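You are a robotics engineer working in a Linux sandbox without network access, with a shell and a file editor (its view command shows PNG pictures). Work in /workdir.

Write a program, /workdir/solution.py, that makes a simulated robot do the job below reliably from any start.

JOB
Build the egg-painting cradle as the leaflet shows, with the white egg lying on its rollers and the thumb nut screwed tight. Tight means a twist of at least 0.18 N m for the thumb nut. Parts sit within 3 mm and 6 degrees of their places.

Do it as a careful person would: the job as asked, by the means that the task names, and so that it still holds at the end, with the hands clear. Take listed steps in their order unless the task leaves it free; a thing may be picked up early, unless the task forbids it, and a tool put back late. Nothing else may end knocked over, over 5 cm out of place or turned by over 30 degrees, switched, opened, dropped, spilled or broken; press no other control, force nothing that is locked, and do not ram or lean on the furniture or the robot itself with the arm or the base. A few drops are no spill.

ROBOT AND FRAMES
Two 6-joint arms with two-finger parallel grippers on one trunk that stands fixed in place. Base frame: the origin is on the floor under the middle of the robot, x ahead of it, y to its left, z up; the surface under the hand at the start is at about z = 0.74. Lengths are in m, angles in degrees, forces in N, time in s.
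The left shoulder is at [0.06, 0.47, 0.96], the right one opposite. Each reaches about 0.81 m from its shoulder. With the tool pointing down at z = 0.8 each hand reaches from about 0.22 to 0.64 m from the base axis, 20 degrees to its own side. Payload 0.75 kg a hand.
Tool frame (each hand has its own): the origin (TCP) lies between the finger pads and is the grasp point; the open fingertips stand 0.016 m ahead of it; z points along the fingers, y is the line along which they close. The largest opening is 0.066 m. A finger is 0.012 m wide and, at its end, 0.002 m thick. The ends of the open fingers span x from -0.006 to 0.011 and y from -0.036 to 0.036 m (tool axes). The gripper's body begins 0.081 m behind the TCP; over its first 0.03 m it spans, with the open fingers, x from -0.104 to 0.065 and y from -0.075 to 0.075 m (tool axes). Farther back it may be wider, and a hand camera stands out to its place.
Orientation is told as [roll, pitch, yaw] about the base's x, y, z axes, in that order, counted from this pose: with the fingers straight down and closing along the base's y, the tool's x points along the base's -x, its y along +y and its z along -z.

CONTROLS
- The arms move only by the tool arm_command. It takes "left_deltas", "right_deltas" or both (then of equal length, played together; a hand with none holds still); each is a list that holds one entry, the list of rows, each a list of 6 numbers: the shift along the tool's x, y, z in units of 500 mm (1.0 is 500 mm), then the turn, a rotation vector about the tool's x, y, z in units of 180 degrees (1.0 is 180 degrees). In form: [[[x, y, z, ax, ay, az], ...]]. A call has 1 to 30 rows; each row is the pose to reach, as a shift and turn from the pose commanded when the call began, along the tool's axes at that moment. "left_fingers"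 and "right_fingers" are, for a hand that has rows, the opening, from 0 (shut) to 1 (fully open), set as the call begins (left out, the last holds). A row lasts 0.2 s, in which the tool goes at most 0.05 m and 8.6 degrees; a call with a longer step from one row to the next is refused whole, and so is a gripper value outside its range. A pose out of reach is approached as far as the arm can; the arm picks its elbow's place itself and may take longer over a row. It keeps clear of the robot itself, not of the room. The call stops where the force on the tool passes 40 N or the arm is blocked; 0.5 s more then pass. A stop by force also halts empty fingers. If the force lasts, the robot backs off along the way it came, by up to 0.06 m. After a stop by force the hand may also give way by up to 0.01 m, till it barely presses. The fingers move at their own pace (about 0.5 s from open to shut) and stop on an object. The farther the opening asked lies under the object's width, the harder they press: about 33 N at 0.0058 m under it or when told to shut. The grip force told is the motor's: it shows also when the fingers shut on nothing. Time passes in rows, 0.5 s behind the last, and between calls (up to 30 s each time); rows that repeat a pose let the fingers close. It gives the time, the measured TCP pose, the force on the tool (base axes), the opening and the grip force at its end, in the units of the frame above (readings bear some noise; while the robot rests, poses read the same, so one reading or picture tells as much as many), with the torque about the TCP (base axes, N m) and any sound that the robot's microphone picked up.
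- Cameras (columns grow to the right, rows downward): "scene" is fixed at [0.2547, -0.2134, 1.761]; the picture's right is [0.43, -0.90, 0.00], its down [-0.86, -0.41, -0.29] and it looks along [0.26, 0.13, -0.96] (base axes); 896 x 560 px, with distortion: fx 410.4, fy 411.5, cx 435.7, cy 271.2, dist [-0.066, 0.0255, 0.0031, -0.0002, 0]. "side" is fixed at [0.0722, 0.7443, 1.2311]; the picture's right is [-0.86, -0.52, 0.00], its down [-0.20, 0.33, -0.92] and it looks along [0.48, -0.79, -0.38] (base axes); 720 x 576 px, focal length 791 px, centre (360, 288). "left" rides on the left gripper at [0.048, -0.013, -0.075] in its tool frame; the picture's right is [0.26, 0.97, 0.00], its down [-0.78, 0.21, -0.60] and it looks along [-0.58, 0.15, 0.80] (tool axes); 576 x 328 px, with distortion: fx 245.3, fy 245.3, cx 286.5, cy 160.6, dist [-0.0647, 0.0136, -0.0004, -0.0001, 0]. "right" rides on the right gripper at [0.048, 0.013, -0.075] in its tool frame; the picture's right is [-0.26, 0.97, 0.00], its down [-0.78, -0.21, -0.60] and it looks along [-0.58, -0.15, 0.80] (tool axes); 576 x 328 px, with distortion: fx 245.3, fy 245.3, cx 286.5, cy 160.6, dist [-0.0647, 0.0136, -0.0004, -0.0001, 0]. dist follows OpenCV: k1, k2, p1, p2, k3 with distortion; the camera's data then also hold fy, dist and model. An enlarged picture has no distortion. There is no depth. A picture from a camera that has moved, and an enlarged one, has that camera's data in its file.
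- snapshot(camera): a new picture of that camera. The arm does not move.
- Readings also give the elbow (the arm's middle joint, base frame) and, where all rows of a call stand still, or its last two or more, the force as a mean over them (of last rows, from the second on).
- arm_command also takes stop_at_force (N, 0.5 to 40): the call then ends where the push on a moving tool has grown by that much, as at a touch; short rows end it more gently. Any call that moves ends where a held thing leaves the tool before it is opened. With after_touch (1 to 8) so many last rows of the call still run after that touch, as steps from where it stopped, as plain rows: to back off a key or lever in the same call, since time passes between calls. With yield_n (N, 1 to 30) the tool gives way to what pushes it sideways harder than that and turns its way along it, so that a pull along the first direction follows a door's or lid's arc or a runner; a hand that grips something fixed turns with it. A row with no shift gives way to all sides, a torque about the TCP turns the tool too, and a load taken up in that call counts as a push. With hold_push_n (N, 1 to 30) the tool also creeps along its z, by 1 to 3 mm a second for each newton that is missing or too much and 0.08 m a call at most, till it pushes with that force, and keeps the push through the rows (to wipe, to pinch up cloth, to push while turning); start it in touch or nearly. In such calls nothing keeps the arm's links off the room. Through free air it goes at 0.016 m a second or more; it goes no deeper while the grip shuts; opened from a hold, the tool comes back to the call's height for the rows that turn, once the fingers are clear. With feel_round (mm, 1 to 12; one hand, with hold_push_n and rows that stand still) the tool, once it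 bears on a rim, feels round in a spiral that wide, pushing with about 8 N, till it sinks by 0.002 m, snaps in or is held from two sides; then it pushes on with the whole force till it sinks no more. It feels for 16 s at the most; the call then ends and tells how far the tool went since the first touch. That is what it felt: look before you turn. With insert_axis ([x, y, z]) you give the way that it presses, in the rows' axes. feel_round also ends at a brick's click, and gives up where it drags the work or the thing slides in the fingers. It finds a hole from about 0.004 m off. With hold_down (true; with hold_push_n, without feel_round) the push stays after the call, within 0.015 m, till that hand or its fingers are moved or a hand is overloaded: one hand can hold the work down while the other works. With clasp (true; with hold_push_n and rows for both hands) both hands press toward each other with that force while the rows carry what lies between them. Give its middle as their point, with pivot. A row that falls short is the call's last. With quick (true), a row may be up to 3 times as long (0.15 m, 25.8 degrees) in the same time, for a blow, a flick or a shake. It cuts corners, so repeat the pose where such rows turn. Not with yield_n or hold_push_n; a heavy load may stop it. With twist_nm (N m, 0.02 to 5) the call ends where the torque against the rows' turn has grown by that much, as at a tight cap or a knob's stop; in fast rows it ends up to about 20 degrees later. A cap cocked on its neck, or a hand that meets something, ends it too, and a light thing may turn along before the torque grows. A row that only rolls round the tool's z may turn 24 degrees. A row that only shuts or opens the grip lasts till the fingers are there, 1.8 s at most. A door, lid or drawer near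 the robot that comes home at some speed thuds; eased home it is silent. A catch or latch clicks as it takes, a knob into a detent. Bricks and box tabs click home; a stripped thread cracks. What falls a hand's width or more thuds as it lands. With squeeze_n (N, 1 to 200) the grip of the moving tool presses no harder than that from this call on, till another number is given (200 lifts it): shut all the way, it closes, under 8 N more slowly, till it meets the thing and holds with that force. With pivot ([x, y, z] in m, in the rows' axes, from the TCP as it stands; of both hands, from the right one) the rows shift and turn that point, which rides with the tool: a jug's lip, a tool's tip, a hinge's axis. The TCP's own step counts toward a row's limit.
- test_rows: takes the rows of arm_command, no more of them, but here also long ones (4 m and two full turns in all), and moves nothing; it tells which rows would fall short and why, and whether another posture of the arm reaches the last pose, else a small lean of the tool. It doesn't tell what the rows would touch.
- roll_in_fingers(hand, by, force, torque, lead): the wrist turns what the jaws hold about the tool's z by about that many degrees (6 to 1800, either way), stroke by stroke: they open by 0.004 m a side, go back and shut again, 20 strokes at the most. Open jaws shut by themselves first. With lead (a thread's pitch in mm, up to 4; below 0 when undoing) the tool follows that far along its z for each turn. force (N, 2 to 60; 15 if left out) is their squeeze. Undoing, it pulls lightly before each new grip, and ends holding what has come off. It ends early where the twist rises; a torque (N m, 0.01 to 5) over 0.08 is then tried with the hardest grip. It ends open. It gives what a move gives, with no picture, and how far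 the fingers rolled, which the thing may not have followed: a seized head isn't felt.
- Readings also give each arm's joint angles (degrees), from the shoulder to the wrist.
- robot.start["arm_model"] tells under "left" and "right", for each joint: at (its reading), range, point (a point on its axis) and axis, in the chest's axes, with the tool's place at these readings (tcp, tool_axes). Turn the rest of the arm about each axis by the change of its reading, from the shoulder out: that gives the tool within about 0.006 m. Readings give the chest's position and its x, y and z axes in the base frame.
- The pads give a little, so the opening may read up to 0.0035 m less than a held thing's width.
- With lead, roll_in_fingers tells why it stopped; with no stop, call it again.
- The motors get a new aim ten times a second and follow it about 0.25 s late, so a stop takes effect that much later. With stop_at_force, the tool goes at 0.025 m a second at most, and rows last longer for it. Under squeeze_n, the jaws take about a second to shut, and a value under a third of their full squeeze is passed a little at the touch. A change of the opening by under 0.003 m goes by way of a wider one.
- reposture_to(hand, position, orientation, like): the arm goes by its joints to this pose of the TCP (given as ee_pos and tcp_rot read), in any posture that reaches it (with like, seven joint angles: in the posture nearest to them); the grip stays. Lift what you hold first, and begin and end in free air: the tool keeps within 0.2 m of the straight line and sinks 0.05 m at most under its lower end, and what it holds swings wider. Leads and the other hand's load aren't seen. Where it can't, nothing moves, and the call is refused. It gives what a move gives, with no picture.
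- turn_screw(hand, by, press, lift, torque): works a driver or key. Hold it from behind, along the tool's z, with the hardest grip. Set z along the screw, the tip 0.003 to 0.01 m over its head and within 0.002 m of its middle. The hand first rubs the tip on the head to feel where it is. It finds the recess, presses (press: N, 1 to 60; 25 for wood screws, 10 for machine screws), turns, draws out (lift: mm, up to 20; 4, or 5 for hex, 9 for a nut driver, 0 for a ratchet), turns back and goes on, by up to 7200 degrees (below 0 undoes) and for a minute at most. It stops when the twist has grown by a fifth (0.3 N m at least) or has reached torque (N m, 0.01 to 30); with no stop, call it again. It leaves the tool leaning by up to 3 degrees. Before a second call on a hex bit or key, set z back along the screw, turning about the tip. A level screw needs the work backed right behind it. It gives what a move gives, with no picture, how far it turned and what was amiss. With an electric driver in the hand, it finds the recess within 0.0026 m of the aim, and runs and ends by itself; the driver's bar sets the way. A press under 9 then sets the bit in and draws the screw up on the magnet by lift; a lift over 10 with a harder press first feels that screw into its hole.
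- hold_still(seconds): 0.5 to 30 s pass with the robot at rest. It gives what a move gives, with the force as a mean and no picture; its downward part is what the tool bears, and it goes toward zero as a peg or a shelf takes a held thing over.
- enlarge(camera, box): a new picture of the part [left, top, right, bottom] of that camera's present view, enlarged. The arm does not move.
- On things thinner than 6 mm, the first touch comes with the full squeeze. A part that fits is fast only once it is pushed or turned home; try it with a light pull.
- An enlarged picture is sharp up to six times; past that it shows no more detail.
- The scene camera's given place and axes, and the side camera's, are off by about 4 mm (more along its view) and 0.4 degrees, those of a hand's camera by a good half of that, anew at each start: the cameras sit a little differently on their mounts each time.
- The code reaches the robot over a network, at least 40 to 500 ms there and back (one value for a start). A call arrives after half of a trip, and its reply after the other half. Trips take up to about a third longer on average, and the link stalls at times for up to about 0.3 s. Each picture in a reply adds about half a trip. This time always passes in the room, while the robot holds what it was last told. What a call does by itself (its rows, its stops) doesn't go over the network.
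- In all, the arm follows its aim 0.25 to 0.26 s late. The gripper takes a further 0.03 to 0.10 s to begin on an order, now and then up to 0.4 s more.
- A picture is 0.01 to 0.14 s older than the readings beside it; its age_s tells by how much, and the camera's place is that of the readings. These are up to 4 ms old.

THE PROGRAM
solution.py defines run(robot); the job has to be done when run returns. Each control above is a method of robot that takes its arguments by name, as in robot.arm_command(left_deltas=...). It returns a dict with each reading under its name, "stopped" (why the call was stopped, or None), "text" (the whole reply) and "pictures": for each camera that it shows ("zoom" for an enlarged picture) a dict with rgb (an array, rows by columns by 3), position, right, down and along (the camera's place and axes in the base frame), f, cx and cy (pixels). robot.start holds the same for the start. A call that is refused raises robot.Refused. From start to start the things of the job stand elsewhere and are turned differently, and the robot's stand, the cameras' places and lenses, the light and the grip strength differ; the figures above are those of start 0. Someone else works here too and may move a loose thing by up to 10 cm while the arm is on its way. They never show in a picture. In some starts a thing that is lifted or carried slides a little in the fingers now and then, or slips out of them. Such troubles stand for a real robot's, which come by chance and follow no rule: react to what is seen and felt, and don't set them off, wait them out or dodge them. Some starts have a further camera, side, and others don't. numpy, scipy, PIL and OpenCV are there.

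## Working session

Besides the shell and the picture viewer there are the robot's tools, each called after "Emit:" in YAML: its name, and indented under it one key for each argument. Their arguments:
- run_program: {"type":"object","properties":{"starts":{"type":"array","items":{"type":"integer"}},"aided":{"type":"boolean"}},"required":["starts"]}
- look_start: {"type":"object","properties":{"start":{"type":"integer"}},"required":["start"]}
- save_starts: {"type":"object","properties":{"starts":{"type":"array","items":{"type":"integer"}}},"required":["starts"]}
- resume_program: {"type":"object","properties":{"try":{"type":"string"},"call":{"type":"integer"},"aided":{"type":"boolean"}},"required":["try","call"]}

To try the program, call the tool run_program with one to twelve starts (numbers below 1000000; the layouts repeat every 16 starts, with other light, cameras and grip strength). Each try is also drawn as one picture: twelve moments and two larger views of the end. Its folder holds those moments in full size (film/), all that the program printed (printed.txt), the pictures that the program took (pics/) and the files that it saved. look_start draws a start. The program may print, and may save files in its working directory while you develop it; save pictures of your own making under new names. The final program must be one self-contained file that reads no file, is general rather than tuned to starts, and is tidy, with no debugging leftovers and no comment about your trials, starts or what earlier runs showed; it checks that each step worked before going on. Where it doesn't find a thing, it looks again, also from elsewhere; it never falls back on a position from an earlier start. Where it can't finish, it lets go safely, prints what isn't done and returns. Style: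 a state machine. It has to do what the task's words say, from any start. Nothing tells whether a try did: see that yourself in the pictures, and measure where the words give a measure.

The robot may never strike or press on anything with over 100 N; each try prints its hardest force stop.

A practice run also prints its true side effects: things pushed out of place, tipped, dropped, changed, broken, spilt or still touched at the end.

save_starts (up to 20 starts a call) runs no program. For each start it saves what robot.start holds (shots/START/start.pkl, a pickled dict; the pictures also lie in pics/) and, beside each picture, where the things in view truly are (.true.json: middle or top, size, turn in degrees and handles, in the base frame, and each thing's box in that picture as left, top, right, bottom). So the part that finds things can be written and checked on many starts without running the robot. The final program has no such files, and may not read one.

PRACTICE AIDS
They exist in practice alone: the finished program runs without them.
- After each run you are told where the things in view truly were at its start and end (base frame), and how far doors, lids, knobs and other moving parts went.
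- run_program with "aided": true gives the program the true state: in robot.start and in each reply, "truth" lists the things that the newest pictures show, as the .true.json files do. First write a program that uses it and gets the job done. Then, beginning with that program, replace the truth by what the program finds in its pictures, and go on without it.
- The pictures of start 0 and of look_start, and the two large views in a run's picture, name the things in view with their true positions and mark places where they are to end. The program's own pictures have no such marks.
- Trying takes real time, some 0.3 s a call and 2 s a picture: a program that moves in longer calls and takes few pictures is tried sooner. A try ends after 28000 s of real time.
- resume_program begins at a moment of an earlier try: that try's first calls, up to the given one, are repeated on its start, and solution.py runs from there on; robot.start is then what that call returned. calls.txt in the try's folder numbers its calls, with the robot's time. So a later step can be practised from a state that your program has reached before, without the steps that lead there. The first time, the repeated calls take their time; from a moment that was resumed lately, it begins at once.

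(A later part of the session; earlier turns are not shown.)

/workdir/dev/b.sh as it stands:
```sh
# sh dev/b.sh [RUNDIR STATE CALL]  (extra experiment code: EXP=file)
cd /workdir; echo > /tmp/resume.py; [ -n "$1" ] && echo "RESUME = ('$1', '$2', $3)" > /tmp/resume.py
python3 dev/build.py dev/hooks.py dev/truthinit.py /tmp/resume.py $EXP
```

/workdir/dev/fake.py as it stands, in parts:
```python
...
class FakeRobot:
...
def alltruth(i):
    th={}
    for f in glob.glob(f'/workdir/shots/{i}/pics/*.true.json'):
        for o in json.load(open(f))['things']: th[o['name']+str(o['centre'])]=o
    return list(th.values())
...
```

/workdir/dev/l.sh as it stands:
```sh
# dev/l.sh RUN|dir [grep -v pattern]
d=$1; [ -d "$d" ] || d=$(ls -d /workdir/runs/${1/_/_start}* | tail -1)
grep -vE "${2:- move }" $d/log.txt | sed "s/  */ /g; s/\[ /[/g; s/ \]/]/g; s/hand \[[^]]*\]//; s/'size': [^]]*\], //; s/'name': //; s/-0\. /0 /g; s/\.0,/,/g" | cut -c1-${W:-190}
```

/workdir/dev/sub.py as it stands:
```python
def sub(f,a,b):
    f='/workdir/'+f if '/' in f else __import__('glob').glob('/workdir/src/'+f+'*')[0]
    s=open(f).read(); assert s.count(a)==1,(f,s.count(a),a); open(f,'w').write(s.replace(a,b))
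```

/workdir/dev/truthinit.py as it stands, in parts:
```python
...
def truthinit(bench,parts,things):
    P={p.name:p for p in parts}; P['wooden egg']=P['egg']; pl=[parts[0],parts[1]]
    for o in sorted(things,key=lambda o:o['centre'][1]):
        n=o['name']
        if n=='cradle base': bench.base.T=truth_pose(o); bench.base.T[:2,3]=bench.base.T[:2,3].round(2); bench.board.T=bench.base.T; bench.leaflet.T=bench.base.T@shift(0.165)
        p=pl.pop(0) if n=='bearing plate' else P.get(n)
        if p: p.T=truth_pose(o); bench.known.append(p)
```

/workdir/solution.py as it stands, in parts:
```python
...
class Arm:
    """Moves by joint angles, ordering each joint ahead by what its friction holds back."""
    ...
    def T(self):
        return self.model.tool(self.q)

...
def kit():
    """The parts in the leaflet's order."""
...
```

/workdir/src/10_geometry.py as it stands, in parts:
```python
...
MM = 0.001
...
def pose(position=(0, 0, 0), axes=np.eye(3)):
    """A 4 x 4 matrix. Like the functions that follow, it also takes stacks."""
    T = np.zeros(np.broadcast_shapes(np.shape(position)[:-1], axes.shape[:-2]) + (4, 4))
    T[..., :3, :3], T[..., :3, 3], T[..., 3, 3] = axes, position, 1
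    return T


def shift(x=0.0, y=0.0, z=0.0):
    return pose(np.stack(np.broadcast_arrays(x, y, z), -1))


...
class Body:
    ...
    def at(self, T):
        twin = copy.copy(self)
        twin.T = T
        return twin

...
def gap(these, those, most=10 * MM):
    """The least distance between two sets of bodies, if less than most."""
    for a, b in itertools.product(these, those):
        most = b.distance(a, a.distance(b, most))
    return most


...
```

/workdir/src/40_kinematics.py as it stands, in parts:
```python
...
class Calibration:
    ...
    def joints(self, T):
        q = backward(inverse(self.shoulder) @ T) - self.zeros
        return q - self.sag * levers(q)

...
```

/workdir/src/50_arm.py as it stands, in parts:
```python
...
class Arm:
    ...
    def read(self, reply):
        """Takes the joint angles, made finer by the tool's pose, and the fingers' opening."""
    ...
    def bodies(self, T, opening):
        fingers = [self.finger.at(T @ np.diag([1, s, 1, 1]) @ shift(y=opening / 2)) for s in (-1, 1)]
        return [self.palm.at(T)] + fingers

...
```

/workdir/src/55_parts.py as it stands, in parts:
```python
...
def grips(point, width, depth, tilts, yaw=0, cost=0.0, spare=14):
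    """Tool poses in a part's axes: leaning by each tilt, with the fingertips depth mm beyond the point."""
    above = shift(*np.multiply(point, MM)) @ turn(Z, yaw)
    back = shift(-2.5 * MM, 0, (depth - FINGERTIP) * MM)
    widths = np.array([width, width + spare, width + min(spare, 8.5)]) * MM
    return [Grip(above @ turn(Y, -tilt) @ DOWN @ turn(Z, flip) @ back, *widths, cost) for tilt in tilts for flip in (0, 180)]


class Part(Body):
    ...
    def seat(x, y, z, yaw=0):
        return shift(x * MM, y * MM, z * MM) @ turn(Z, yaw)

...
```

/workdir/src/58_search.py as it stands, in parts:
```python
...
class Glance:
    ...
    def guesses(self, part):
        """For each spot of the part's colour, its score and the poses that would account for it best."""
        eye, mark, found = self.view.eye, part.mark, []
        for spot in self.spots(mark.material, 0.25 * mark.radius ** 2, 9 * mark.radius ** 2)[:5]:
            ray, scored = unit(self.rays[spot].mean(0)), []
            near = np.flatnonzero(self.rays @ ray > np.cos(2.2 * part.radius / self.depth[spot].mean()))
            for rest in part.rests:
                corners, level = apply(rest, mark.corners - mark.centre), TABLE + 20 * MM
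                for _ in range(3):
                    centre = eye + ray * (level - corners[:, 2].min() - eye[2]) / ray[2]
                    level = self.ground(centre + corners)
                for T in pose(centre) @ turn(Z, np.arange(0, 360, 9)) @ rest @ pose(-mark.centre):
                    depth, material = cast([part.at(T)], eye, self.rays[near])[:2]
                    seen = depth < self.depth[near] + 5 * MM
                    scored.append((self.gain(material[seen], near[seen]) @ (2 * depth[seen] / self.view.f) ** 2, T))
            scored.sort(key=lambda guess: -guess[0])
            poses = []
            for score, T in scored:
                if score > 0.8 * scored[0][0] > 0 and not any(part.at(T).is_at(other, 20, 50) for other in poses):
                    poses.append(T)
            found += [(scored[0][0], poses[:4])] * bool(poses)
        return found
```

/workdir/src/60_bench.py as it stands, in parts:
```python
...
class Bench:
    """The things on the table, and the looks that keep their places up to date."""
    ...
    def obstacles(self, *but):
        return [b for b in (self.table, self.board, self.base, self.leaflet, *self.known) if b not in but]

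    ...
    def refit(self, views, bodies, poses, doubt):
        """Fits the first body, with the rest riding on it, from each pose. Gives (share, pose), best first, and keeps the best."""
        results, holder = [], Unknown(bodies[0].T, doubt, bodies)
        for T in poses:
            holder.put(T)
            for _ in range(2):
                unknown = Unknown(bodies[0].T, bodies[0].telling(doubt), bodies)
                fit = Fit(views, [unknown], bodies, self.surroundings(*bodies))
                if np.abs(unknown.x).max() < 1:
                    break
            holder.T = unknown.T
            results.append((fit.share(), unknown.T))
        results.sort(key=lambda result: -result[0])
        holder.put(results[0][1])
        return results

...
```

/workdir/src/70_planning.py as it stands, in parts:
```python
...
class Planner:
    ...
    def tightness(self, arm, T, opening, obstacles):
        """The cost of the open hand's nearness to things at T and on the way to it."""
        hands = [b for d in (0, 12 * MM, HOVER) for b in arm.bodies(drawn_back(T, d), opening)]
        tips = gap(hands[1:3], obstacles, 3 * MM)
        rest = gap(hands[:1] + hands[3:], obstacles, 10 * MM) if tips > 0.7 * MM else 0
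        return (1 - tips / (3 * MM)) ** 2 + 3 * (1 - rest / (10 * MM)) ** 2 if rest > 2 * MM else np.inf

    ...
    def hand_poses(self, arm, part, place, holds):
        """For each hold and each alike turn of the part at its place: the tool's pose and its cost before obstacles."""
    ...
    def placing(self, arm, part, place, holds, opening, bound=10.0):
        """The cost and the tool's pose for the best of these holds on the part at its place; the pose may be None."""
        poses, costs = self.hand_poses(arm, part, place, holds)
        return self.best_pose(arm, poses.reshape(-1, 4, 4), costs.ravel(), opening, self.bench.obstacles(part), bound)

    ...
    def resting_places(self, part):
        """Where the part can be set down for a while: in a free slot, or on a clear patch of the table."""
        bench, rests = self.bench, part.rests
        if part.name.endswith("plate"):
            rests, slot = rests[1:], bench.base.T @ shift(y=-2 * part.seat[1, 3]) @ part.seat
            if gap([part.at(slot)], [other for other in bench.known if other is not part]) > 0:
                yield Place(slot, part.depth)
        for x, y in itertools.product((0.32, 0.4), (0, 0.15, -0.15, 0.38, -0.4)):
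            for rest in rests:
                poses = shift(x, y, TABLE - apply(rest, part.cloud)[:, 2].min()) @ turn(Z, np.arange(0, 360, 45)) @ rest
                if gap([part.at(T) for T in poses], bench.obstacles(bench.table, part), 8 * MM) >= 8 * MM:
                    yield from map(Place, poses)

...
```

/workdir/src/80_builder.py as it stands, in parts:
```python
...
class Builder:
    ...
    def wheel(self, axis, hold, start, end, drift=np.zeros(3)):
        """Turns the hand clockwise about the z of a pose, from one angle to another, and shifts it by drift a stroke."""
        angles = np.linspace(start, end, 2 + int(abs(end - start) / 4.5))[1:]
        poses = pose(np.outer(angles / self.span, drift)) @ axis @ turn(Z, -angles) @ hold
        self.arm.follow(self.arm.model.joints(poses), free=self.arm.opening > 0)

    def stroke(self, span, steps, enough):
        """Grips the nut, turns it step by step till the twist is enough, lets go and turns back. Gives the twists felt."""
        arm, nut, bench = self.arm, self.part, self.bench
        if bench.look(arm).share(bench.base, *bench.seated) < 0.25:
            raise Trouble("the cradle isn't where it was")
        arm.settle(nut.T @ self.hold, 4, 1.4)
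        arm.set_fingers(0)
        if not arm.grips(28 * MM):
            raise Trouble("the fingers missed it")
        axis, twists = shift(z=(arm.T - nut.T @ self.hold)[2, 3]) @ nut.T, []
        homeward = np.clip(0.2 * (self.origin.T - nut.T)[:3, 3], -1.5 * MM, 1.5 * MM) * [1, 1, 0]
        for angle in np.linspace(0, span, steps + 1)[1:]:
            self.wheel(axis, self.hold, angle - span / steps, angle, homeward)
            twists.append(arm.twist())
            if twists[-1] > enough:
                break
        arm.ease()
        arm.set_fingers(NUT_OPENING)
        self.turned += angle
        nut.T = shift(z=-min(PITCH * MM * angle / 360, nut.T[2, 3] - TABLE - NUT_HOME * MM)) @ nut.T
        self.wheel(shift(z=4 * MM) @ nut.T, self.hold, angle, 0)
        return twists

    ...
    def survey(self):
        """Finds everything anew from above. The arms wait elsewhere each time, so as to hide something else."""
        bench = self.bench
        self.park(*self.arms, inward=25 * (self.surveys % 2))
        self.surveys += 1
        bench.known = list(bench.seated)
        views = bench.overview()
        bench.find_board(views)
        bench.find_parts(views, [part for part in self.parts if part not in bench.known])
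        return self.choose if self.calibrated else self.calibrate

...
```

```bash
cd /workdir && ps aux | grep sim.py | head; cat /tmp/o12; tail -5 /tmp/sim12/log.txt | cut -c1-200; cat /tmp/t2.py; cat dev/fake.py dev/truthinit.py dev/lib.py dev/build.py
```

```text
agent     3815  0.0  0.0   4320  2640 ?        S    03:56   0:00 grep sim.py
thumb nut: no hand can turn it
thumb nut: no hand can turn it
thumb nut: no hand can turn it
thumb nut: no hand can turn it
thumb nut: no hand can turn it
thumb nut: no hand can turn it
thumb nut: no hand can turn it
Not done: the thumb nut isn't tight
[([0.0, -0.0, 0.0], 0), ([0.0, -0.0, 0.0], 0), ([-0.0, 0.0, 0.0], 0), ([0.0, -0.0, 0.0], 0), ([0.0, 0.0, 0.0], 0), ([0.0, 0.0, 0.0], 0), ([0.0, 0.0, -0.0], 0)]
556 673 move left dq [-0. -0.  0.  0. -0. -0.] err [-0. -0. -0.] F [0, 0, 0] w 66.0
557 675 move right dq [ 0. -0.  0.  0. -0.  0.] err [-0.  0. -0.] F [0, 0, 0] w 36.5
557 675 TROUBLE no hand can turn it
557 675 STATE recover thumb nut cpu 246 wall 266
557 675 STATE leave thumb nut cpu 246 wall 266
exec(open('/workdir/dev/fake.py').read())
0 and print(sorted({(round(g.cost*100),round(np.degrees(np.arcsin(g.T[0,2])*np.sign(g.T[0,3])))) for g in kit()[2].grips}))
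for i in map(int,sys.argv[1:]):
    t0=time.time(); r=FakeRobot(i); arms=[Arm(r,k) for k in('left','right')]; b=Bench(r,arms); parts=kit(); P=Planner(b); truthinit(b,parts,alltruth(i)); b.leaflet.T=shift(.02)@b.leaflet.T
    out=[]
    for p in parts:
        seat=Place(b.base.T@p.seat,p.depth,p.sweep); s=''
        if p not in b.known: b.known.append(p); s='?'
        else:
          for k in range(3):
            pl=P.transfer(p,p.T,seat); d=pl; pl=pl or P.relay(p,seat)
            if not pl: s+='NONE'; break
            s+='%s%.1f/%d'%(pl.arm.side[0],pl.cost,angle_between(pl.grip.T[:3,2],-Z))
            if 'roller' in p.name: s+='(%d w%d e%d,%d)'%(apply(pl.grip.T,[.0025,0,.01])[0]*1e3,pl.grip.opening*1e3,pl.arm.model.joints(pl.pick)[2],pl.arm.model.joints(P.placing(pl.arm,p,pl.place,[pl.grip.T],pl.grip.parting)[1])[2])
            if d: break
            s+='>'; p.T=pl.place.T
        out.append(s); p.T=seat.T
    arm,hold,sp=P.screwing(p); q=arm.model.joints(p.T@turn(Z,[0,-sp/2,-sp])@hold); o=arms[1-arms.index(arm)]
    T=P.pressing(o,[x for T in p.T@turn(Z,[0,-sp/2,-sp])@hold for x in arm.bodies(T,.042)])
    print(i,*out,'| screw',sp,arm.side,round(angle_between(hold[:3,2],-Z)),'camup' if hold[2,0]>0 else 'camdown',q[:,2].round(),q[:,4].round(),strain(q),T is not None,'%.0fs'%(time.time()-t0))
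exec(open('/workdir/dev/lib.py').read())
class FakeRobot:
    def __init__(s,i): s.start=pickle.load(open(f'/workdir/shots/{i}/start.pkl','rb'))
def alltruth(i):
    th={}
    for f in glob.glob(f'/workdir/shots/{i}/pics/*.true.json'):
        for o in json.load(open(f))['things']: th[o['name']+str(o['centre'])]=o
    return list(th.values())
exec(open('/workdir/dev/truthinit.py').read())
def truth_pose(o):
    n=o['name'];T=pose(o['centre'])@turn(Z,o['yaw']+(0 if 'roller' in n or 'egg' in n else 90))
    if n=='project board': T[2,3]=0.74
    if n=='cradle base': T=T@shift(0.0075);T[2,3]=0.74
    if n=='drive roller': T=T@shift(-0.0075)
    return T
def truthinit(bench,parts,things):
    P={p.name:p for p in parts}; P['wooden egg']=P['egg']; pl=[parts[0],parts[1]]
    for o in sorted(things,key=lambda o:o['centre'][1]):
        n=o['name']
        if n=='cradle base': bench.base.T=truth_pose(o); bench.base.T[:2,3]=bench.base.T[:2,3].round(2); bench.board.T=bench.base.T; bench.leaflet.T=bench.base.T@shift(0.165)
        p=pl.pop(0) if n=='bearing plate' else P.get(n)
        if p: p.T=truth_pose(o); bench.known.append(p)
import glob,json,pickle,sys,time
for _f in sorted(glob.glob('/workdir/src/*.py')): exec(compile(open(_f).read(),_f,'exec'))
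np.set_printoptions(precision=2,suppress=True,linewidth=170)
def loadpic(f):
    j=json.load(open(f[:-4]+'.json')); j['rgb']=cv2.imread(f)[:,:,::-1].copy(); return j
def draw(view,bodies,others=(),scale=1,reach=3):
    im=cv2.resize(np.clip(view.rgb[:,:,::-1],0,255).astype(np.uint8),None,fx=scale,fy=scale,interpolation=cv2.INTER_CUBIC)
    e=Edges(view,bodies,others)
    if len(e.uv):
        o,l=e.match(reach)
        for uv,a,b,c in zip(e.uv,o,l,e.contrast):
            col=(0,255,0) if b>0.2 and abs(a)<1 else ((0,0,255) if c>0.5 else (255,0,255))
            cv2.circle(im,tuple(int(v) for v in ((uv+.5)*scale-.5)*16),14,col,-1,cv2.LINE_AA,4)
    return im
def dd(A,B):
    d=difference(A,B); return np.r_[d[:3]*1e3,np.degrees(d[3:])]
SH={'project board':board_shape(),'cradle base':base_shape(),'bearing plate':plate_shape(),'plain roller':roller_shape(0),'drive roller':roller_shape(1),'wooden egg':egg_shape(),'pen guide':guide_shape(),'thumb nut':nut_shape()}
def truthbodies(things,S=SH):
    B=[]
    for o in things:
        n=o['name']
        if n not in S: continue
        T=pose(o['centre'])@turn(Z,o['yaw']+(0 if 'roller' in n or 'egg' in n else 90))
        if n=='project board': T[2,3]=0.74
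        if n=='cradle base': T=T@shift(0.0075);T[2,3]=0.74
        if n=='drive roller': T=T@shift(-0.0075)
        B.append(Body(n,S[n],T))
    return B
"""python3 dev/build.py [extra.py ...]: src + extras -> solution.py"""
import glob,sys
fs=sorted(glob.glob('/workdir/src/*.py'))+sys.argv[1:]
open('/workdir/solution.py','w').write('\n\n'.join(open(f).read() for f in fs))
```

```bash
cd /workdir && sh dev/b.sh && (OPENBLAS_NUM_THREADS=1 timeout 560 python3 dev/sim.py 2 > /tmp/o2 2>&1; cat /tmp/o2; bash dev/l.sh /tmp/sim2 ' move | look | off ' | tail -60)
```

```text
Traceback (most recent call last):
  File "/workdir/dev/sim.py", line 59, in <module>
    run(W)
    ~~~^^^
  File "<string>", line 122, in run
  File "/workdir/src/80_builder.py", line 24, in run
    state = state()
  File "<string>", line 79, in state
  File "/workdir/src/80_builder.py", line 269, in lower
    self.wheel(self.goal(-2 * MM), inverse(self.goal()) @ self.arm.T, 0, self.place.sweep)
    ~~~~~~~~~~^^^^^^^^^^^^^^^^^^^^^^^^^^^^^^^^^^^^^^^^^^^^^^^^^^^^^^^^^^^^^^^^^^^^^^^^^^^^
  File "/workdir/src/80_builder.py", line 98, in wheel
    poses = pose(np.outer(angles / self.span, drift)) @ axis @ turn(Z, -angles) @ hold
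                          ~~~~~~~^~~~~~~~~~~
TypeError: unsupported operand type(s) for /: 'float' and 'NoneType'
137 196 STATE grip plain roller cpu 51 wall 50
140 199 shut 4.5 0 err [0 0 -0.]
141 201 STATE carry plain roller cpu 51 wall 50
152 218 STATE enter plain roller cpu 55 wall 54
160 223 STATE lower plain roller cpu 58 wall 56
168 228 STATE release plain roller cpu 60 wall 59
175 233 STATE choose plain roller cpu 63 wall 61
175 233 STATE locate drive roller cpu 63 wall 61
181 241 STATE think drive roller cpu 65 wall 63
181 241 plan 1.78 right [36. 49. 70. -7. 54. -50.] w 6 [0. 0. -1.] [457.98 29.99 803.]
181 241 STATE approach drive roller cpu 65 wall 64
184 245 STATE grip drive roller cpu 67 wall 65
187 249 shut 4.5 0 err [0 0 -0.]
188 251 STATE carry drive roller cpu 67 wall 65
197 264 STATE enter drive roller cpu 72 wall 71
205 269 STATE lower drive roller cpu 75 wall 74
213 274 STATE release drive roller cpu 79 wall 77
220 278 STATE choose drive roller cpu 82 wall 80
220 278 STATE locate egg cpu 82 wall 80
226 289 STATE think egg cpu 85 wall 83
226 289 plan 1.08 left [-26. 41. 85. 13. 61. 145.] w 44 [0. 0. -1.] [475.2 29.96 829.3]
226 289 STATE approach egg cpu 85 wall 83
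230 293 STATE grip egg cpu 87 wall 85
233 296 shut 42.7 0 err [0 0. -0.]
234 298 STATE carry egg cpu 87 wall 85
245 316 STATE enter egg cpu 92 wall 90
251 319 STATE lower egg cpu 96 wall 94
257 321 STATE release egg cpu 99 wall 97
265 325 STATE choose egg cpu 103 wall 101
265 325 STATE locate pen guide cpu 103 wall 101
270 334 STATE think pen guide cpu 105 wall 103
270 334 plan 3.11 right [57. 40. 106. -82. 37. -52.] w 24 [0.71 0. -0.71] [511.97 29.98 871.]
270 334 STATE approach pen guide cpu 106 wall 104
274 339 STATE grip pen guide cpu 107 wall 105
277 343 shut 22.8 0 err [0 0 -0.]
278 345 STATE carry pen guide cpu 108 wall 106
288 357 STATE enter pen guide cpu 112 wall 110
296 362 STATE lower pen guide cpu 116 wall 113
303 366 STATE release pen guide cpu 119 wall 117
311 371 STATE choose pen guide cpu 123 wall 121
311 371 STATE locate thumb nut cpu 123 wall 121
318 384 STATE think thumb nut cpu 125 wall 123
318 384 plan 1.99 right [65. 53. 87. -53. 81. 143.] w 28 [0.87 0. 0.5] [320. 0. 754.]
318 384 STATE approach thumb nut cpu 125 wall 123
322 387 STATE grip thumb nut cpu 126 wall 124
325 390 shut 26.5 0 err [0 0 -0.]
326 392 STATE carry thumb nut cpu 127 wall 124
339 412 STATE enter thumb nut cpu 131 wall 129
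346 416 STATE lower thumb nut cpu 134 wall 131
353 419 STATE release thumb nut cpu 136 wall 134
361 423 STATE choose thumb nut cpu 139 wall 136
361 423 STATE locate thumb nut cpu 139 wall 136
367 433 STATE think thumb nut cpu 140 wall 138
367 433 plan 1.34 right [47. 47. 85. 53. 49. 54.] w 28 [0.71 0. -0.71] [522.01 30. 888.9]
367 433 STATE approach thumb nut cpu 140 wall 138
372 444 STATE grip thumb nut cpu 142 wall 139
375 448 shut 26.5 0 err [0 0 -0.]
376 450 STATE carry thumb nut cpu 142 wall 140
388 467 STATE enter thumb nut cpu 148 wall 145
397 472 STATE lower thumb nut cpu 152 wall 149
```

```bash
cd /workdir && python3 - <<'E'
exec(open('/workdir/dev/sub.py').read())
sub('80','''and shifts it by drift a stroke."""''','''and shifts it by drift a degree."""''')
sub('80','np.outer(angles / self.span, drift)','np.outer(angles, drift)')
sub('80','angle - span / steps, angle, homeward)','angle - span / steps, angle, homeward / span)')
E
bash dev/l.sh /tmp/sim2 ' move ' | awk '$1>=305 && $1<=372' | cut -c1-170; bash dev/l.sh /tmp/sim2 ' move ' | grep found; W=400 bash dev/l.sh /tmp/sim2 ' move ' | grep found
```

```text
311 371 look right  board 1.00 base 0.98 [0 0. -0.01] pen guide 0.98 [0. 0.03 -0.01 -0.02 0.01 -0.02]
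311 371 off [-0.02 0.01 0.01] 0.1 w 32.5
311 371 STATE choose pen guide cpu 123 wall 121
311 371 STATE locate thumb nut cpu 123 wall 121
318 384 look right  board 0.99 base 0.87 [0.14 -0.09 0.16] thumb nut 0.96 [-0.47 -0.08 7.82 -27.93 -176.35 1.65]
318 384 off [-146.09 -214. -131.9] 179.9 w 66.0
318 384 STATE think thumb nut cpu 125 wall 123
318 384 plan 1.99 right [65. 53. 87. -53. 81. 143.] w 28 [0.87 0. 0.5] [320. 0. 754.]
318 384 STATE approach thumb nut cpu 125 wall 123
322 387 look right  board 0.96 base 0.00 [0 0. 0.] thumb nut 0.75 [0. 0. -0.01 0.06 -0.05 -0.]
322 387 off [-146.09 -214. -131.91] 179.9 w 42.0
322 387 STATE grip thumb nut cpu 126 wall 124
325 390 shut 26.5 0 err [0 0 -0.]
326 392 STATE carry thumb nut cpu 127 wall 124
329 392 look right  board 0.99 base 0.00 [0. 0. 0.] thumb nut 0.50 [0.19 0.21 -4.32 5.05 3.24 -0.06]
329 392 off [-145.9 -213.79 -106.23] 173.9 w 26.5
338 410 look right  board 0.99 base 0.98 [-0.1 0.12 -0.15] thumb nut 0.48 [-3.05 -1.19 -2.64 4.25 4.26 1.34]
338 410 off [-205.04 -31.21 -115.54] 96.0 w 26.5
339 412 STATE enter thumb nut cpu 131 wall 129
345 414 look right  board 0.98 base 0.97 [-0.03 -0.02 -0.] thumb nut 0.46 [0.23 2.7 2.42 4.79 4.79 4.7]
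345 414 off [-201.91 -26.72 -128.48] 96.8 w 26.5
346 416 STATE lower thumb nut cpu 134 wall 131
353 419 look right  board 0.98 base 0.97 [0.03 0 0.] thumb nut 0.47 [0.02 0.7 1.01 0.2 0.2 0.62]
353 419 off [-202.19 -28.73 -134.03] 90.3 w 26.5
353 419 STATE release thumb nut cpu 136 wall 134
361 423 look right  board 0.98 base 0.98 [0.03 -0.01 -0.] thumb nut 0.61 [-0.42 0.99 -0.73 -5.36 -5.43 -3.61]
361 423 off [-202.64 -27.73 -134.75] 82.7 w 36.5
361 423 STATE choose thumb nut cpu 139 wall 136
361 423 STATE locate thumb nut cpu 139 wall 136
367 433 look left  board 0.93 base 0.94 [-0.01 0.01 -0.] thumb nut 0.71 [-0.01 -0.01 0.07 0.03 0.04 0.06]
367 433 off [-202.65 -27.75 -134.68] 82.7 w 66.0
367 433 STATE think thumb nut cpu 140 wall 138
367 433 plan 1.34 right [47. 47. 85. 53. 49. 54.] w 28 [0.71 0. -0.71] [522.01 30. 888.9]
367 433 STATE approach thumb nut cpu 140 wall 138
372 444 look right  board 0.97 base 0.82 [0.09 -0.03 -0.03] thumb nut 0.49 [0.82 -0.83 0.19 -4.79 -4.56 -1.41]
372 444 off [-201.92 -28.53 -134.49] 76.1 w 42.0
372 444 STATE grip thumb nut cpu 142 wall 139
5 9 found [489.9 30. 740.] ('thumb nut', [376, -184, 749.0]) ('pen guide', [435, -130, 751.0]) ('egg', [499, 306, 769.0]) ('drive roller', [525, -159, 757.0]) ('plain roller', [467, -272, 75
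5 9 found [489.9 30. 740.] ('thumb nut', [376, -184, 749.0]) ('pen guide', [435, -130, 751.0]) ('egg', [499, 306, 769.0]) ('drive roller', [525, -159, 757.0]) ('plain roller', [467, -272, 751.0]) ('right plate', [544, 192, 763.0]) ('left plate', [544, 253, 763.0])
```

```bash
cd /workdir && python3 - <<'E'
exec(open('/workdir/dev/sub.py').read())
sub('60','''        """Fits the first body, with the rest riding on it, from each pose. Gives (share, pose), best first, and keeps the best."""
''','''        """Fits the first body, with the rest riding on it, from each pose. Gives (share, pose), best first, and keeps the best.

        Of poses that look alike, one in which the body rests on something is better than one in which it floats.
        """
''')
sub('60','''        results.sort(key=lambda result: -result[0])
''','''        results.sort(key=lambda result: 40 * max(gap([bodies[0].at(result[1])], self.obstacles(*bodies), 4 * MM), 0) - result[0])
''')
E
cat > /tmp/t3.py <<'E'
exec(open('/workdir/dev/fake.py').read())
i=int(sys.argv[1])
r=FakeRobot(i); arms=[Arm(r,k) for k in('left','right')]; b=Bench(r,arms); parts=kit(); P=Planner(b); truthinit(b,parts,alltruth(i)); b.leaflet.T=shift(.02)@b.leaflet.T
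p=parts[0]; seat=Place(b.base.T@p.seat,p.depth,p.sweep); L=next(P.resting_places(p)); p.T=L.T
for arm in arms:
    holds=[g.T for g in p.grips]
    (picks,pc),(ends,ec)=(P.hand_poses(arm,p,at,holds) for at in (L,seat))
    for k,g in enumerate(p.grips):
        if np.isfinite(pc[k].min()) or np.isfinite(ec[k].min()):
            a,c=pc[k].argmin(),ec[k].argmin()
            print(arm.side,k,round(g.width*1e3),g.T[:3,2],'%.1f %.1f'%(pc[k].min(),ec[k].min()),arm.model.joints(picks[k,a if np.isfinite(pc[k,a]) else c]).round(),arm.model.joints(ends[k,c if np.isfinite(ec[k,c]) else a]).round(), '%.1f %.1f'%(P.tightness(arm,picks[k,a],g.opening,b.obstacles(p)),P.tightness(arm,ends[k,c],g.parting,b.obstacles(p))))
E
OPENBLAS_NUM_THREADS=1 python3 /tmp/t3.py 12 | awk '$3==8'; OPENBLAS_NUM_THREADS=1 python3 /tmp/t3.py 15 | awk '$3==8 && $2%2==0'
```

```text
left 1 8 [-0.97  0.   -0.26] 3.6 inf [ -54.   67.   59.   99.   52. -124.] [-60.  89.  11.  79.  58. -93.] 1.5 1.5
left 3 8 [-0.94  0.   -0.34] 2.2 inf [ -54.   66.   59.   92.   49. -118.] [-59.  88.  11.  72.  58. -88.] 0.0 1.5
left 5 8 [-0.91  0.   -0.42] 1.5 inf [ -53.   64.   58.   85.   47. -111.] [-59.  86.  11.  65.  58. -83.] 0.0 inf
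left 7 8 [-0.87  0.   -0.5 ] 1.2 inf [ -52.   63.   56.   76.   45. -103.] [-58.  85.  11.  58.  59. -78.] 0.0 inf
left 8 8 [-0.82  0.   -0.57] 1.1 inf [-52.  63.  55.  67.  44.  84.] [-57.  84.  11.  52.  61. 106.] 0.0 inf
left 9 8 [-0.82  0.   -0.57] 1.1 inf [-52.  63.  54.  66.  44. -94.] [-57.  83.  11.  52.  61. -74.] 0.0 inf
left 10 8 [-0.77  0.   -0.64] 1.2 inf [-51.  63.  52.  57.  45.  94.] [-57.  82.  11.  46.  62. 110.] 0.0 inf
left 11 8 [-0.77  0.   -0.64] 1.2 inf [-51.  63.  51.  57.  45. -85.] [-56.  82.  11.  46.  63. -69.] 0.0 inf
left 12 8 [-0.71  0.   -0.71] 1.4 inf [-50.  63.  48.  48.  47. 103.] [-56.  81.  11.  40.  65. 114.] 0.0 inf
left 13 8 [-0.71  0.   -0.71] 1.6 inf [-50.  64.  47.  47.  48. -76.] [-55.  81.  11.  40.  65. -66.] 0.0 inf
left 14 8 [-0.64  0.   -0.77] 2.1 inf [-49.  65.  43.  39.  51. 111.] [-55.  80.  11.  35.  67. 118.] 0.0 inf
left 15 8 [-0.64  0.   -0.77] 2.5 inf [-49.  65.  41.  38.  51. -67.] [-54.  80.  11.  35.  67. -62.] 0.0 inf
left 16 8 [-0.57  0.   -0.82] 4.1 inf [-48.  67.  36.  31.  56. 119.] [-54.  79.  11.  30.  70. 121.] 0.0 inf
left 17 8 [-0.57  0.   -0.82] 5.2 inf [-48.  68.  34.  30.  57. -60.] [-53.  79.  11.  29.  70. -59.] 0.0 inf
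left 44 8 [ 0.57  0.   -0.82] 5.2 inf [-48.  68.  34.  30.  57. -60.] [-53.  79.  11.  29.  70. -59.] 0.0 0.0
left 45 8 [ 0.57  0.   -0.82] 4.1 inf [-48.  67.  36.  31.  56. 119.] [-54.  79.  11.  30.  70. 121.] 0.0 0.0
left 46 8 [ 0.64  0.   -0.77] 2.5 inf [-49.  65.  41.  38.  51. -67.] [-54.  80.  11.  35.  67. -62.] 0.0 0.0
left 47 8 [ 0.64  0.   -0.77] 2.1 inf [-49.  65.  43.  39.  51. 111.] [-55.  80.  11.  35.  67. 118.] 0.0 0.0
left 48 8 [ 0.71  0.   -0.71] 1.6 inf [-50.  64.  47.  47.  48. -76.] [-55.  81.  11.  40.  65. -66.] 0.0 0.0
left 49 8 [ 0.71  0.   -0.71] 1.4 inf [-50.  63.  48.  48.  47. 103.] [-56.  81.  11.  40.  65. 114.] 0.0 0.0
left 50 8 [ 0.77  0.   -0.64] 1.2 inf [-51.  63.  51.  57.  45. -85.] [-56.  82.  11.  46.  63. -69.] 0.0 0.0
left 51 8 [ 0.77  0.   -0.64] 1.2 inf [-51.  63.  52.  57.  45.  94.] [-57.  82.  11.  46.  62. 110.] 0.0 0.0
left 52 8 [ 0.82  0.   -0.57] 1.1 inf [-52.  63.  54.  66.  44. -94.] [-57.  83.  11.  52.  61. -74.] 0.0 0.0
left 53 8 [ 0.82  0.   -0.57] 1.1 inf [-52.  63.  55.  67.  44.  84.] [-57.  84.  11.  52.  61. 106.] 0.0 0.0
left 54 8 [ 0.87  0.   -0.5 ] 1.2 inf [ -52.   63.   56.   76.   45. -103.] [-58.  85.  11.  58.  59. -78.] 0.0 0.0
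left 56 8 [ 0.91  0.   -0.42] 1.5 inf [ -53.   64.   58.   85.   47. -111.] [-59.  86.  11.  65.  58. -83.] 0.0 0.0
left 58 8 [ 0.94  0.   -0.34] 2.2 inf [ -54.   66.   59.   92.   49. -118.] [-59.  88.  11.  72.  58. -88.] 0.0 0.0
left 60 8 [ 0.97  0.   -0.26] 3.6 inf [ -54.   67.   59.   99.   52. -124.] [-60.  89.  11.  79.  58. -93.] 1.5 1.6
right 1 8 [-0.97  0.   -0.26] inf 0.8 [ 58.  85.  21. -83.  55.  99.] [  52.   62.   72. -106.   52.  134.] inf inf
right 3 8 [-0.94  0.   -0.34] inf 0.7 [ 57.  83.  21. -75.  55.  94.] [  51.   60.   72. -100.   48.  128.] inf 0.0
right 5 8 [-0.91  0.   -0.42] inf 0.7 [ 57.  84.  17. -67.  55.  86.] [ 50.  58.  71. -93.  44. 121.] inf 0.0
right 7 8 [-0.87  0.   -0.5 ] inf 0.6 [ 56.  85.  11. -58.  57.  77.] [ 50.  57.  70. -84.  42. 113.] inf 0.0
right 8 8 [-0.82  0.   -0.57] inf 0.6 [  55.   84.   11.  -52.   59. -107.] [ 49.  56.  69. -75.  40. -75.] inf 0.0
right 9 8 [-0.82  0.   -0.57] inf 0.6 [ 55.  84.  11. -52.  59.  72.] [ 49.  56.  68. -74.  40. 103.] inf 0.0
right 10 8 [-0.77  0.   -0.64] inf 0.5 [  55.   83.   11.  -46.   61. -112.] [ 48.  56.  66. -65.  39. -86.] inf 0.0
right 11 8 [-0.77  0.   -0.64] inf 0.6 [ 54.  82.  11. -45.  61.  68.] [ 48.  56.  65. -64.  39.  93.] inf 0.0
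right 12 8 [-0.71  0.   -0.71] inf 0.6 [  54.   81.   11.  -40.   63. -116.] [ 47.  56.  63. -54.  40. -96.] inf 0.0
right 13 8 [-0.71  0.   -0.71] inf 0.6 [ 53.  81.  11. -39.  63.  64.] [ 47.  56.  62. -53.  41.  82.] inf 0.0
right 14 8 [-0.64  0.   -0.77] inf 0.7 [  53.   80.   11.  -34.   66. -119.] [  46.   57.   59.  -43.   43. -107.] inf 0.0
right 15 8 [-0.64  0.   -0.77] inf 0.7 [ 52.  80.  11. -34.  66.  60.] [ 46.  57.  58. -43.  43.  72.] inf 0.0
right 16 8 [-0.57  0.   -0.82] inf 0.8 [  52.   79.   11.  -29.   69. -123.] [  45.   58.   55.  -34.   47. -115.] inf 0.0
right 17 8 [-0.57  0.   -0.82] inf 0.9 [ 51.  79.  11. -29.  69.  57.] [ 45.  58.  53. -33.  47.  63.] inf 0.0
right 18 8 [-0.5   0.   -0.87] inf 1.1 [  51.   78.   11.  -24.   72. -126.] [  44.   60.   49.  -26.   52. -123.] inf 0.0
right 19 8 [-0.5   0.   -0.87] inf 1.2 [ 50.  78.  11. -24.  72.  54.] [ 44.  60.  47. -26.  53.  56.] inf 0.0
right 20 8 [-0.42  0.   -0.91] inf 1.6 [  50.   78.   11.  -19.   75. -128.] [  43.   62.   42.  -20.   59. -129.] inf 0.0
right 21 8 [-0.42  0.   -0.91] inf 1.9 [ 49.  77.  11. -19.  75.  52.] [ 43.  63.  39. -19.  60.  50.] inf 0.0
right 22 8 [-0.34  0.   -0.94] inf 4.6 [  48.   77.   11.  -15.   79. -130.] [  42.   67.   31.  -14.   68. -134.] inf 0.0
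right 39 8 [ 0.34  0.   -0.94] inf 4.6 [  48.   77.   11.  -15.   79. -130.] [  42.   67.   31.  -14.   68. -134.] 0.0 0.0
right 40 8 [ 0.42  0.   -0.91] inf 1.9 [ 49.  77.  11. -19.  75.  52.] [ 43.  63.  39. -19.  60.  50.] 0.0 0.0
right 41 8 [ 0.42  0.   -0.91] inf 1.6 [  50.   78.   11.  -19.   75. -128.] [  43.   62.   42.  -20.   59. -129.] 0.0 0.0
right 42 8 [ 0.5   0.   -0.87] inf 1.2 [ 50.  78.  11. -24.  72.  54.] [ 44.  60.  47. -26.  53.  56.] 0.0 0.0
right 43 8 [ 0.5   0.   -0.87] inf 1.1 [  51.   78.   11.  -24.   72. -126.] [  44.   60.   49.  -26.   52. -123.] 0.0 0.0
right 44 8 [ 0.57  0.   -0.82] inf 0.9 [ 51.  79.  11. -29.  69.  57.] [ 45.  58.  53. -33.  47.  63.] 0.0 0.0
right 45 8 [ 0.57  0.   -0.82] inf 0.8 [  52.   79.   11.  -29.   69. -123.] [  45.   58.   55.  -34.   47. -115.] 0.0 0.0
right 46 8 [ 0.64  0.   -0.77] inf 0.7 [ 52.  80.  11. -34.  66.  60.] [ 46.  57.  58. -43.  43.  72.] 0.0 0.0
right 47 8 [ 0.64  0.   -0.77] inf 0.7 [  53.   80.   11.  -34.   66. -119.] [  46.   57.   59.  -43.   43. -107.] 0.0 0.0
right 48 8 [ 0.71  0.   -0.71] inf 0.6 [ 53.  81.  11. -39.  63.  64.] [ 47.  56.  62. -53.  41.  82.] 0.0 0.0
right 49 8 [ 0.71  0.   -0.71] inf 0.6 [  54.   81.   11.  -40.   63. -116.] [ 47.  56.  63. -54.  40. -96.] 0.0 0.0
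right 50 8 [ 0.77  0.   -0.64] inf 0.6 [ 54.  82.  11. -45.  61.  68.] [ 48.  56.  65. -64.  39.  93.] 0.0 0.0
right 51 8 [ 0.77  0.   -0.64] inf 0.5 [  55.   83.   11.  -46.   61. -112.] [ 48.  56.  66. -65.  39. -86.] 0.0 0.0
right 52 8 [ 0.82  0.   -0.57] inf 0.6 [ 55.  84.  11. -52.  59.  72.] [ 49.  56.  68. -74.  40. 103.] 0.0 0.0
right 53 8 [ 0.82  0.   -0.57] inf 0.6 [  55.   84.   11.  -52.   59. -107.] [ 49.  56.  69. -75.  40. -75.] 0.0 0.0
right 54 8 [ 0.87  0.   -0.5 ] inf 0.6 [ 56.  85.  11. -58.  57.  77.] [ 50.  57.  70. -84.  42. 113.] 0.0 0.0
right 56 8 [ 0.91  0.   -0.42] inf 0.7 [ 57.  84.  17. -67.  55.  86.] [ 50.  58.  71. -93.  44. 121.] 0.0 0.0
right 58 8 [ 0.94  0.   -0.34] inf 0.7 [ 57.  83.  21. -75.  55.  94.] [  51.   60.   72. -100.   48.  128.] 0.0 0.0
right 60 8 [ 0.97  0.   -0.26] inf 0.8 [ 58.  85.  21. -83.  55.  99.] [  52.   62.   72. -106.   52.  134.] inf inf
left 8 8 [-0.82  0.   -0.57] 0.6 inf [-56.  57.  68.  73.  45.  73.] [-61.  84.  11.  53.  64. 103.] inf inf
left 10 8 [-0.77  0.   -0.64] 0.6 inf [-55.  56.  66.  64.  45.  82.] [-60.  83.  11.  47.  65. 107.] inf inf
left 12 8 [-0.71  0.   -0.71] 0.6 inf [-54.  56.  64.  54.  45.  91.] [-59.  81.  11.  41.  67. 111.] inf inf
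left 14 8 [-0.64  0.   -0.77] 0.6 inf [-53.  56.  60.  45.  47. 100.] [-58.  80.  11.  36.  69. 114.] 0.4 inf
left 16 8 [-0.57  0.   -0.82] 0.7 inf [-52.  57.  56.  36.  50. 108.] [-57.  79.  11.  31.  72. 117.] 0.0 inf
left 18 8 [-0.5   0.   -0.87] 0.9 inf [-51.  58.  51.  29.  54. 115.] [-56.  78.  11.  26.  74. 120.] 0.0 inf
left 20 8 [-0.42  0.   -0.91] 1.3 inf [-49.  61.  45.  22.  59. 122.] [-55.  78.  11.  21.  77. 123.] 0.0 inf
left 22 8 [-0.34  0.   -0.94] 2.1 inf [-48.  64.  37.  16.  66. 127.] [-54.  77.  11.  16.  80. 125.] 0.0 inf
left 38 8 [ 0.34  0.   -0.94] 2.9 inf [-48.  65.  35.  16.  67. -52.] [-54.  77.  11.  16.  80. -55.] 0.0 0.0
left 40 8 [ 0.42  0.   -0.91] 1.4 inf [-49.  61.  43.  22.  60. -57.] [-55.  77.  11.  21.  77. -57.] 0.0 0.0
left 42 8 [ 0.5   0.   -0.87] 1.0 inf [-50.  59.  50.  28.  54. -64.] [-56.  78.  11.  25.  74. -59.] 0.0 0.0
left 44 8 [ 0.57  0.   -0.82] 0.8 inf [-52.  57.  55.  36.  50. -71.] [-57.  79.  11.  30.  72. -62.] 0.0 0.0
left 46 8 [ 0.64  0.   -0.77] 0.7 inf [-53.  56.  59.  44.  47. -79.] [-58.  80.  11.  36.  69. -65.] 0.0 0.0
left 48 8 [ 0.71  0.   -0.71] 0.6 inf [-54.  56.  63.  54.  45. -88.] [-59.  81.  11.  41.  67. -69.] 0.0 0.0
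left 50 8 [ 0.77  0.   -0.64] 0.6 inf [-55.  56.  65.  63.  45. -97.] [-60.  82.  11.  47.  65. -72.] 0.0 0.0
left 52 8 [ 0.82  0.   -0.57] 0.6 inf [ -56.   56.   67.   72.   45. -105.] [-61.  84.  11.  53.  64. -77.] 0.0 0.0
left 54 8 [ 0.87  0.   -0.5 ] 0.6 inf [ -57.   57.   69.   81.   47. -113.] [-62.  85.  11.  59.  63. -81.] 0.0 0.0
left 56 8 [ 0.91  0.   -0.42] 0.7 inf [ -57.   59.   70.   88.   50. -120.] [-63.  86.  11.  66.  62. -85.] 0.0 0.0
left 58 8 [ 0.94  0.   -0.34] 0.8 inf [ -58.   60.   70.   95.   53. -126.] [-63.  88.  11.  72.  62. -90.] 0.1 0.0
left 60 8 [ 0.97  0.   -0.26] 0.9 inf [ -59.   62.   70.  100.   57. -131.] [-64.  90.  11.  79.  62. -94.] inf inf
right 8 8 [-0.82  0.   -0.57] inf 0.4 [ 59.  69.  42. -61.  53. -88.] [ 54.  51.  80. -80.  42. -65.] inf 0.1
right 10 8 [-0.77  0.   -0.64] inf 0.4 [ 58.  69.  39. -53.  55. -96.] [ 53.  50.  78. -71.  40. -75.] inf 0.0
right 12 8 [-0.71  0.   -0.71] inf 0.3 [  58.   70.   34.  -45.   57. -103.] [ 51.  50.  76. -60.  40. -85.] inf 0.0
right 14 8 [-0.64  0.   -0.77] inf 0.3 [  56.   72.   27.  -38.   62. -111.] [ 50.  50.  73. -50.  40. -95.] inf 0.0
right 16 8 [-0.57  0.   -0.82] inf 0.3 [  55.   79.   11.  -30.   71. -119.] [  49.   50.   70.  -40.   43. -105.] inf 0.0
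right 18 8 [-0.5   0.   -0.87] inf 0.3 [  54.   78.   11.  -25.   73. -122.] [  48.   51.   66.  -31.   46. -114.] inf 0.0
right 20 8 [-0.42  0.   -0.91] inf 0.4 [  53.   78.   11.  -20.   76. -125.] [  47.   53.   61.  -23.   51. -121.] inf 0.0
right 22 8 [-0.34  0.   -0.94] inf 0.6 [  52.   77.   11.  -16.   80. -127.] [  46.   55.   56.  -17.   57. -127.] inf 0.0
right 24 8 [-0.26  0.   -0.97] inf 1.0 [  51.   76.   11.  -12.   83. -129.] [  44.   57.   49.  -12.   63. -131.] inf 0.0
right 26 8 [-0.17  0.   -0.98] inf 1.5 [  50.   76.   11.   -8.   86. -130.] [  43.   61.   41.   -7.   71. -135.] inf 0.0
right 28 8 [-0.09  0.   -1.  ] inf 4.8 [  48.   76.   11.   -4.   89. -132.] [  42.   67.   28.   -3.   81. -138.] inf 0.0
right 34 8 [ 0.17  0.   -0.98] inf 1.8 [49. 76. 11. -8. 86. 49.] [43. 63. 38. -7. 72. 45.] 0.0 0.0
right 36 8 [ 0.26  0.   -0.97] inf 1.1 [ 50.  76.  11. -12.  83.  51.] [ 44.  58.  47. -12.  64.  48.] 0.0 0.0
right 38 8 [ 0.34  0.   -0.94] inf 0.7 [ 52.  77.  11. -16.  80.  53.] [ 45.  55.  54. -17.  57.  53.] 0.0 0.0
right 40 8 [ 0.42  0.   -0.91] inf 0.5 [ 53.  77.  11. -20.  76.  55.] [ 46.  53.  60. -23.  52.  58.] 0.0 0.0
right 42 8 [ 0.5   0.   -0.87] inf 0.4 [ 54.  78.  11. -25.  73.  57.] [ 48.  52.  65. -30.  47.  65.] 0.0 0.0
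right 44 8 [ 0.57  0.   -0.82] inf 0.3 [ 55.  79.  11. -30.  71.  60.] [ 49.  51.  69. -39.  43.  74.] 0.0 0.0
right 46 8 [ 0.64  0.   -0.77] inf 0.3 [ 56.  74.  24. -37.  63.  68.] [ 50.  50.  72. -49.  41.  83.] 0.0 0.0
right 48 8 [ 0.71  0.   -0.71] inf 0.3 [ 57.  70.  33. -45.  58.  76.] [ 51.  50.  75. -59.  40.  94.] 0.0 0.0
right 50 8 [ 0.77  0.   -0.64] inf 0.4 [ 58.  69.  38. -53.  55.  83.] [ 52.  50.  78. -70.  40. 104.] 0.0 0.0
right 52 8 [ 0.82  0.   -0.57] inf 0.4 [ 59.  69.  42. -61.  54.  91.] [ 53.  51.  79. -80.  42. 114.] 0.0 0.0
right 54 8 [ 0.87  0.   -0.5 ] inf 0.5 [ 60.  69.  44. -69.  54.  98.] [ 54.  52.  81. -88.  45. 122.] 0.0 0.0
right 56 8 [ 0.91  0.   -0.42] inf 0.6 [ 61.  70.  45. -76.  54. 104.] [ 55.  54.  82. -95.  48. 129.] 0.0 0.0
right 58 8 [ 0.94  0.   -0.34] inf 0.7 [ 61.  71.  46. -83.  56. 110.] [  56.   55.   82. -101.   52.  135.] 0.1 0.0
right 60 8 [ 0.97  0.   -0.26] inf 0.7 [ 62.  73.  46. -90.  58. 115.] [  56.   57.   82. -106.   57.  139.] inf inf
```

```bash
cd /workdir && python3 - <<'E'
exec(open('/workdir/dev/sub.py').read())
sub('70','''        bench, rests = self.bench, part.rests
        if part.name.endswith("plate"):
            rests, slot = rests[1:], bench.base.T @ shift(y=-2 * part.seat[1, 3]) @ part.seat
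''','''        bench = self.bench
        if part.name.endswith("plate"):
            slot = bench.base.T @ shift(y=-2 * part.seat[1, 3]) @ part.seat
''')
sub('70','for rest in rests:','for rest in part.rests:')
E
cat > /tmp/t4.py <<'E'
exec(open('/workdir/dev/fake.py').read())
for i in map(int,sys.argv[1:]):
  r=FakeRobot(i); arms=[Arm(r,k) for k in('left','right')]; b=Bench(r,arms); parts=kit(); P=Planner(b); truthinit(b,parts,alltruth(i)); b.leaflet.T=shift(.02)@b.leaflet.T
  if i==12: print([j['range'] for j in r.start['arm_model']['right']['joints']] if 'joints' in r.start['arm_model']['right'] else r.start['arm_model']['right'])
  b.known=parts
  for p in parts: p.T=b.base.T@p.seat
  for dz in (0,-.006):
    p.T=shift(z=dz)@b.base.T@p.seat
    for arm in arms:
     for stroke in (90,70,50,30):
      out=[]
      for tilt in range(30,76,3):
        c,T=P.placing(arm,p,Place(p.T,0,stroke),[g.T for g in grips((0,0,3),28,5,[tilt])],.042,30)
        if T is not None: out.append('%d:%.1f'%(tilt,c))
      if out: print(i,dz,arm.side,stroke,*out)
E
export OPENBLAS_NUM_THREADS=1; python3 /tmp/t4.py 12 1 & python3 /tmp/t2.py 12 15 > /tmp/o15; wait; cat /tmp/o15
```

```text
{'at': [40.99, 9.23, 0.0, 87.99, -0.03, 83.42, 40.81], 'range': [[-175.0, 175.0], [-104.0, 70.0], [0.0, 0.0], [2.0, 178.0], [-175.0, 175.0], [-105.0, 126.0], [-175.0, 175.0]], 'point': [[0.06, -0.47, -0.0481], [0.06, -0.47, 0.0], [0.06, -0.47, 0.0], [0.1407, -0.3999, 0.2866], [0.2905, -0.2697, 0.2614], [0.3654, -0.2047, 0.2489], [0.3645, -0.2055, 0.1441]], 'axis': [[0.0, 0.0, 1.0], [-0.6559, 0.7549, 0.0], [0.0, 0.0, 0.0], [-0.6559, 0.7549, 0.0], [0.7489, 0.6507, -0.1257], [-0.6559, 0.7548, -0.0004], [-0.0082, -0.0077, -0.9999]], 'slides': [False, False, False, False, False, False, False], 'tcp': [0.3638,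 -0.2062, 0.0491], 'tool_axes': [[-1.0, -0.0023, 0.0074], [-0.0024, 1.0, -0.0077], [-0.0074, -0.0077, -0.9999]]}
12 0 left 50 57:4.4
12 0 left 30 51:2.9 54:2.3 57:3.2
12 0 right 70 54:4.0
12 0 right 50 45:3.2 48:2.3 51:1.9 54:2.8
12 0 right 30 42:2.6 45:1.9 48:1.5 51:1.8 54:2.8 57:3.1 60:3.4 66:3.6 69:3.2 72:3.1 75:3.1
12 -0.006 left 50 57:4.5
12 -0.006 left 30 51:2.9 54:2.4 57:3.3
12 -0.006 right 70 54:4.0
12 -0.006 right 50 45:3.2 48:2.4 51:2.0 54:3.0
12 -0.006 right 30 42:2.6 45:1.9 48:1.6 51:1.9 54:3.0 57:3.3 60:3.5 66:3.6 69:3.1 72:3.1 75:3.2
1 0 left 90 42:3.1 45:2.5 48:2.2 51:3.2
1 0 left 70 36:2.4 39:1.9 42:1.5 45:1.3 48:1.9 51:3.2
1 0 left 50 30:2.7 33:1.9 36:1.5 39:1.2 42:0.9 45:1.0 48:1.9 51:3.2
1 0 left 30 30:1.9 33:1.4 36:1.1 39:0.8 42:0.7 45:1.0 48:1.2 51:1.8 54:1.6 57:1.5 60:1.5 63:1.4 66:1.4 69:1.4 72:1.4 75:1.4
1 0 right 70 48:3.7 51:2.5 54:2.8
1 0 right 50 42:3.0 45:2.2 48:1.8 51:1.8 54:2.8
1 0 right 30 39:2.8 42:2.0 45:1.5 48:1.3 51:1.8 54:2.6 60:4.9 63:3.9 66:3.5 69:3.4 72:3.4 75:3.6
1 -0.006 left 90 42:3.0 45:2.4 48:2.1
1 -0.006 left 70 33:3.1 36:2.3 39:1.8 42:1.5 45:1.3 48:2.0
1 -0.006 left 50 30:2.6 33:1.8 36:1.4 39:1.1 42:0.9 45:1.1 48:2.0
1 -0.006 left 30 30:1.8 33:1.3 36:1.0 39:0.8 42:0.7 45:1.1 48:1.3 51:1.9 54:1.7 57:1.5 60:1.5 63:1.4 66:1.4 69:1.4 72:1.4 75:1.6
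1 -0.006 right 70 48:3.6 51:2.5 54:3.0
1 -0.006 right 50 42:2.9 45:2.2 48:1.8 51:1.9 54:3.0
1 -0.006 right 30 39:2.7 42:2.0 45:1.6 48:1.4 51:1.9 54:2.8 60:5.2 63:4.2 66:3.8 69:3.7 72:3.8 75:4.5
12 l0.9/45>r4.6/39 l1.8/59 r2.8/0(0 w48 e99,52) r2.3/0(0 w48 e84,62) r1.7/19 r3.7/55 r2.9/50 | screw 50 right 51 camdown [48. 55. 41.] [36. 24. 45.] [1.02 1.36 1.54] True 2s
15 l0.5/34>r3.8/39 l1.1/29 r1.8/0(0 w20 e81,58) r1.2/0(0 w20 e93,60) r1.3/19 r2.1/55 r1.9/40 | screw 70 right 45 camdown [45. 65. 53.] [55. 27. 47.] [1.21 0.59 0.74] True 2s
```

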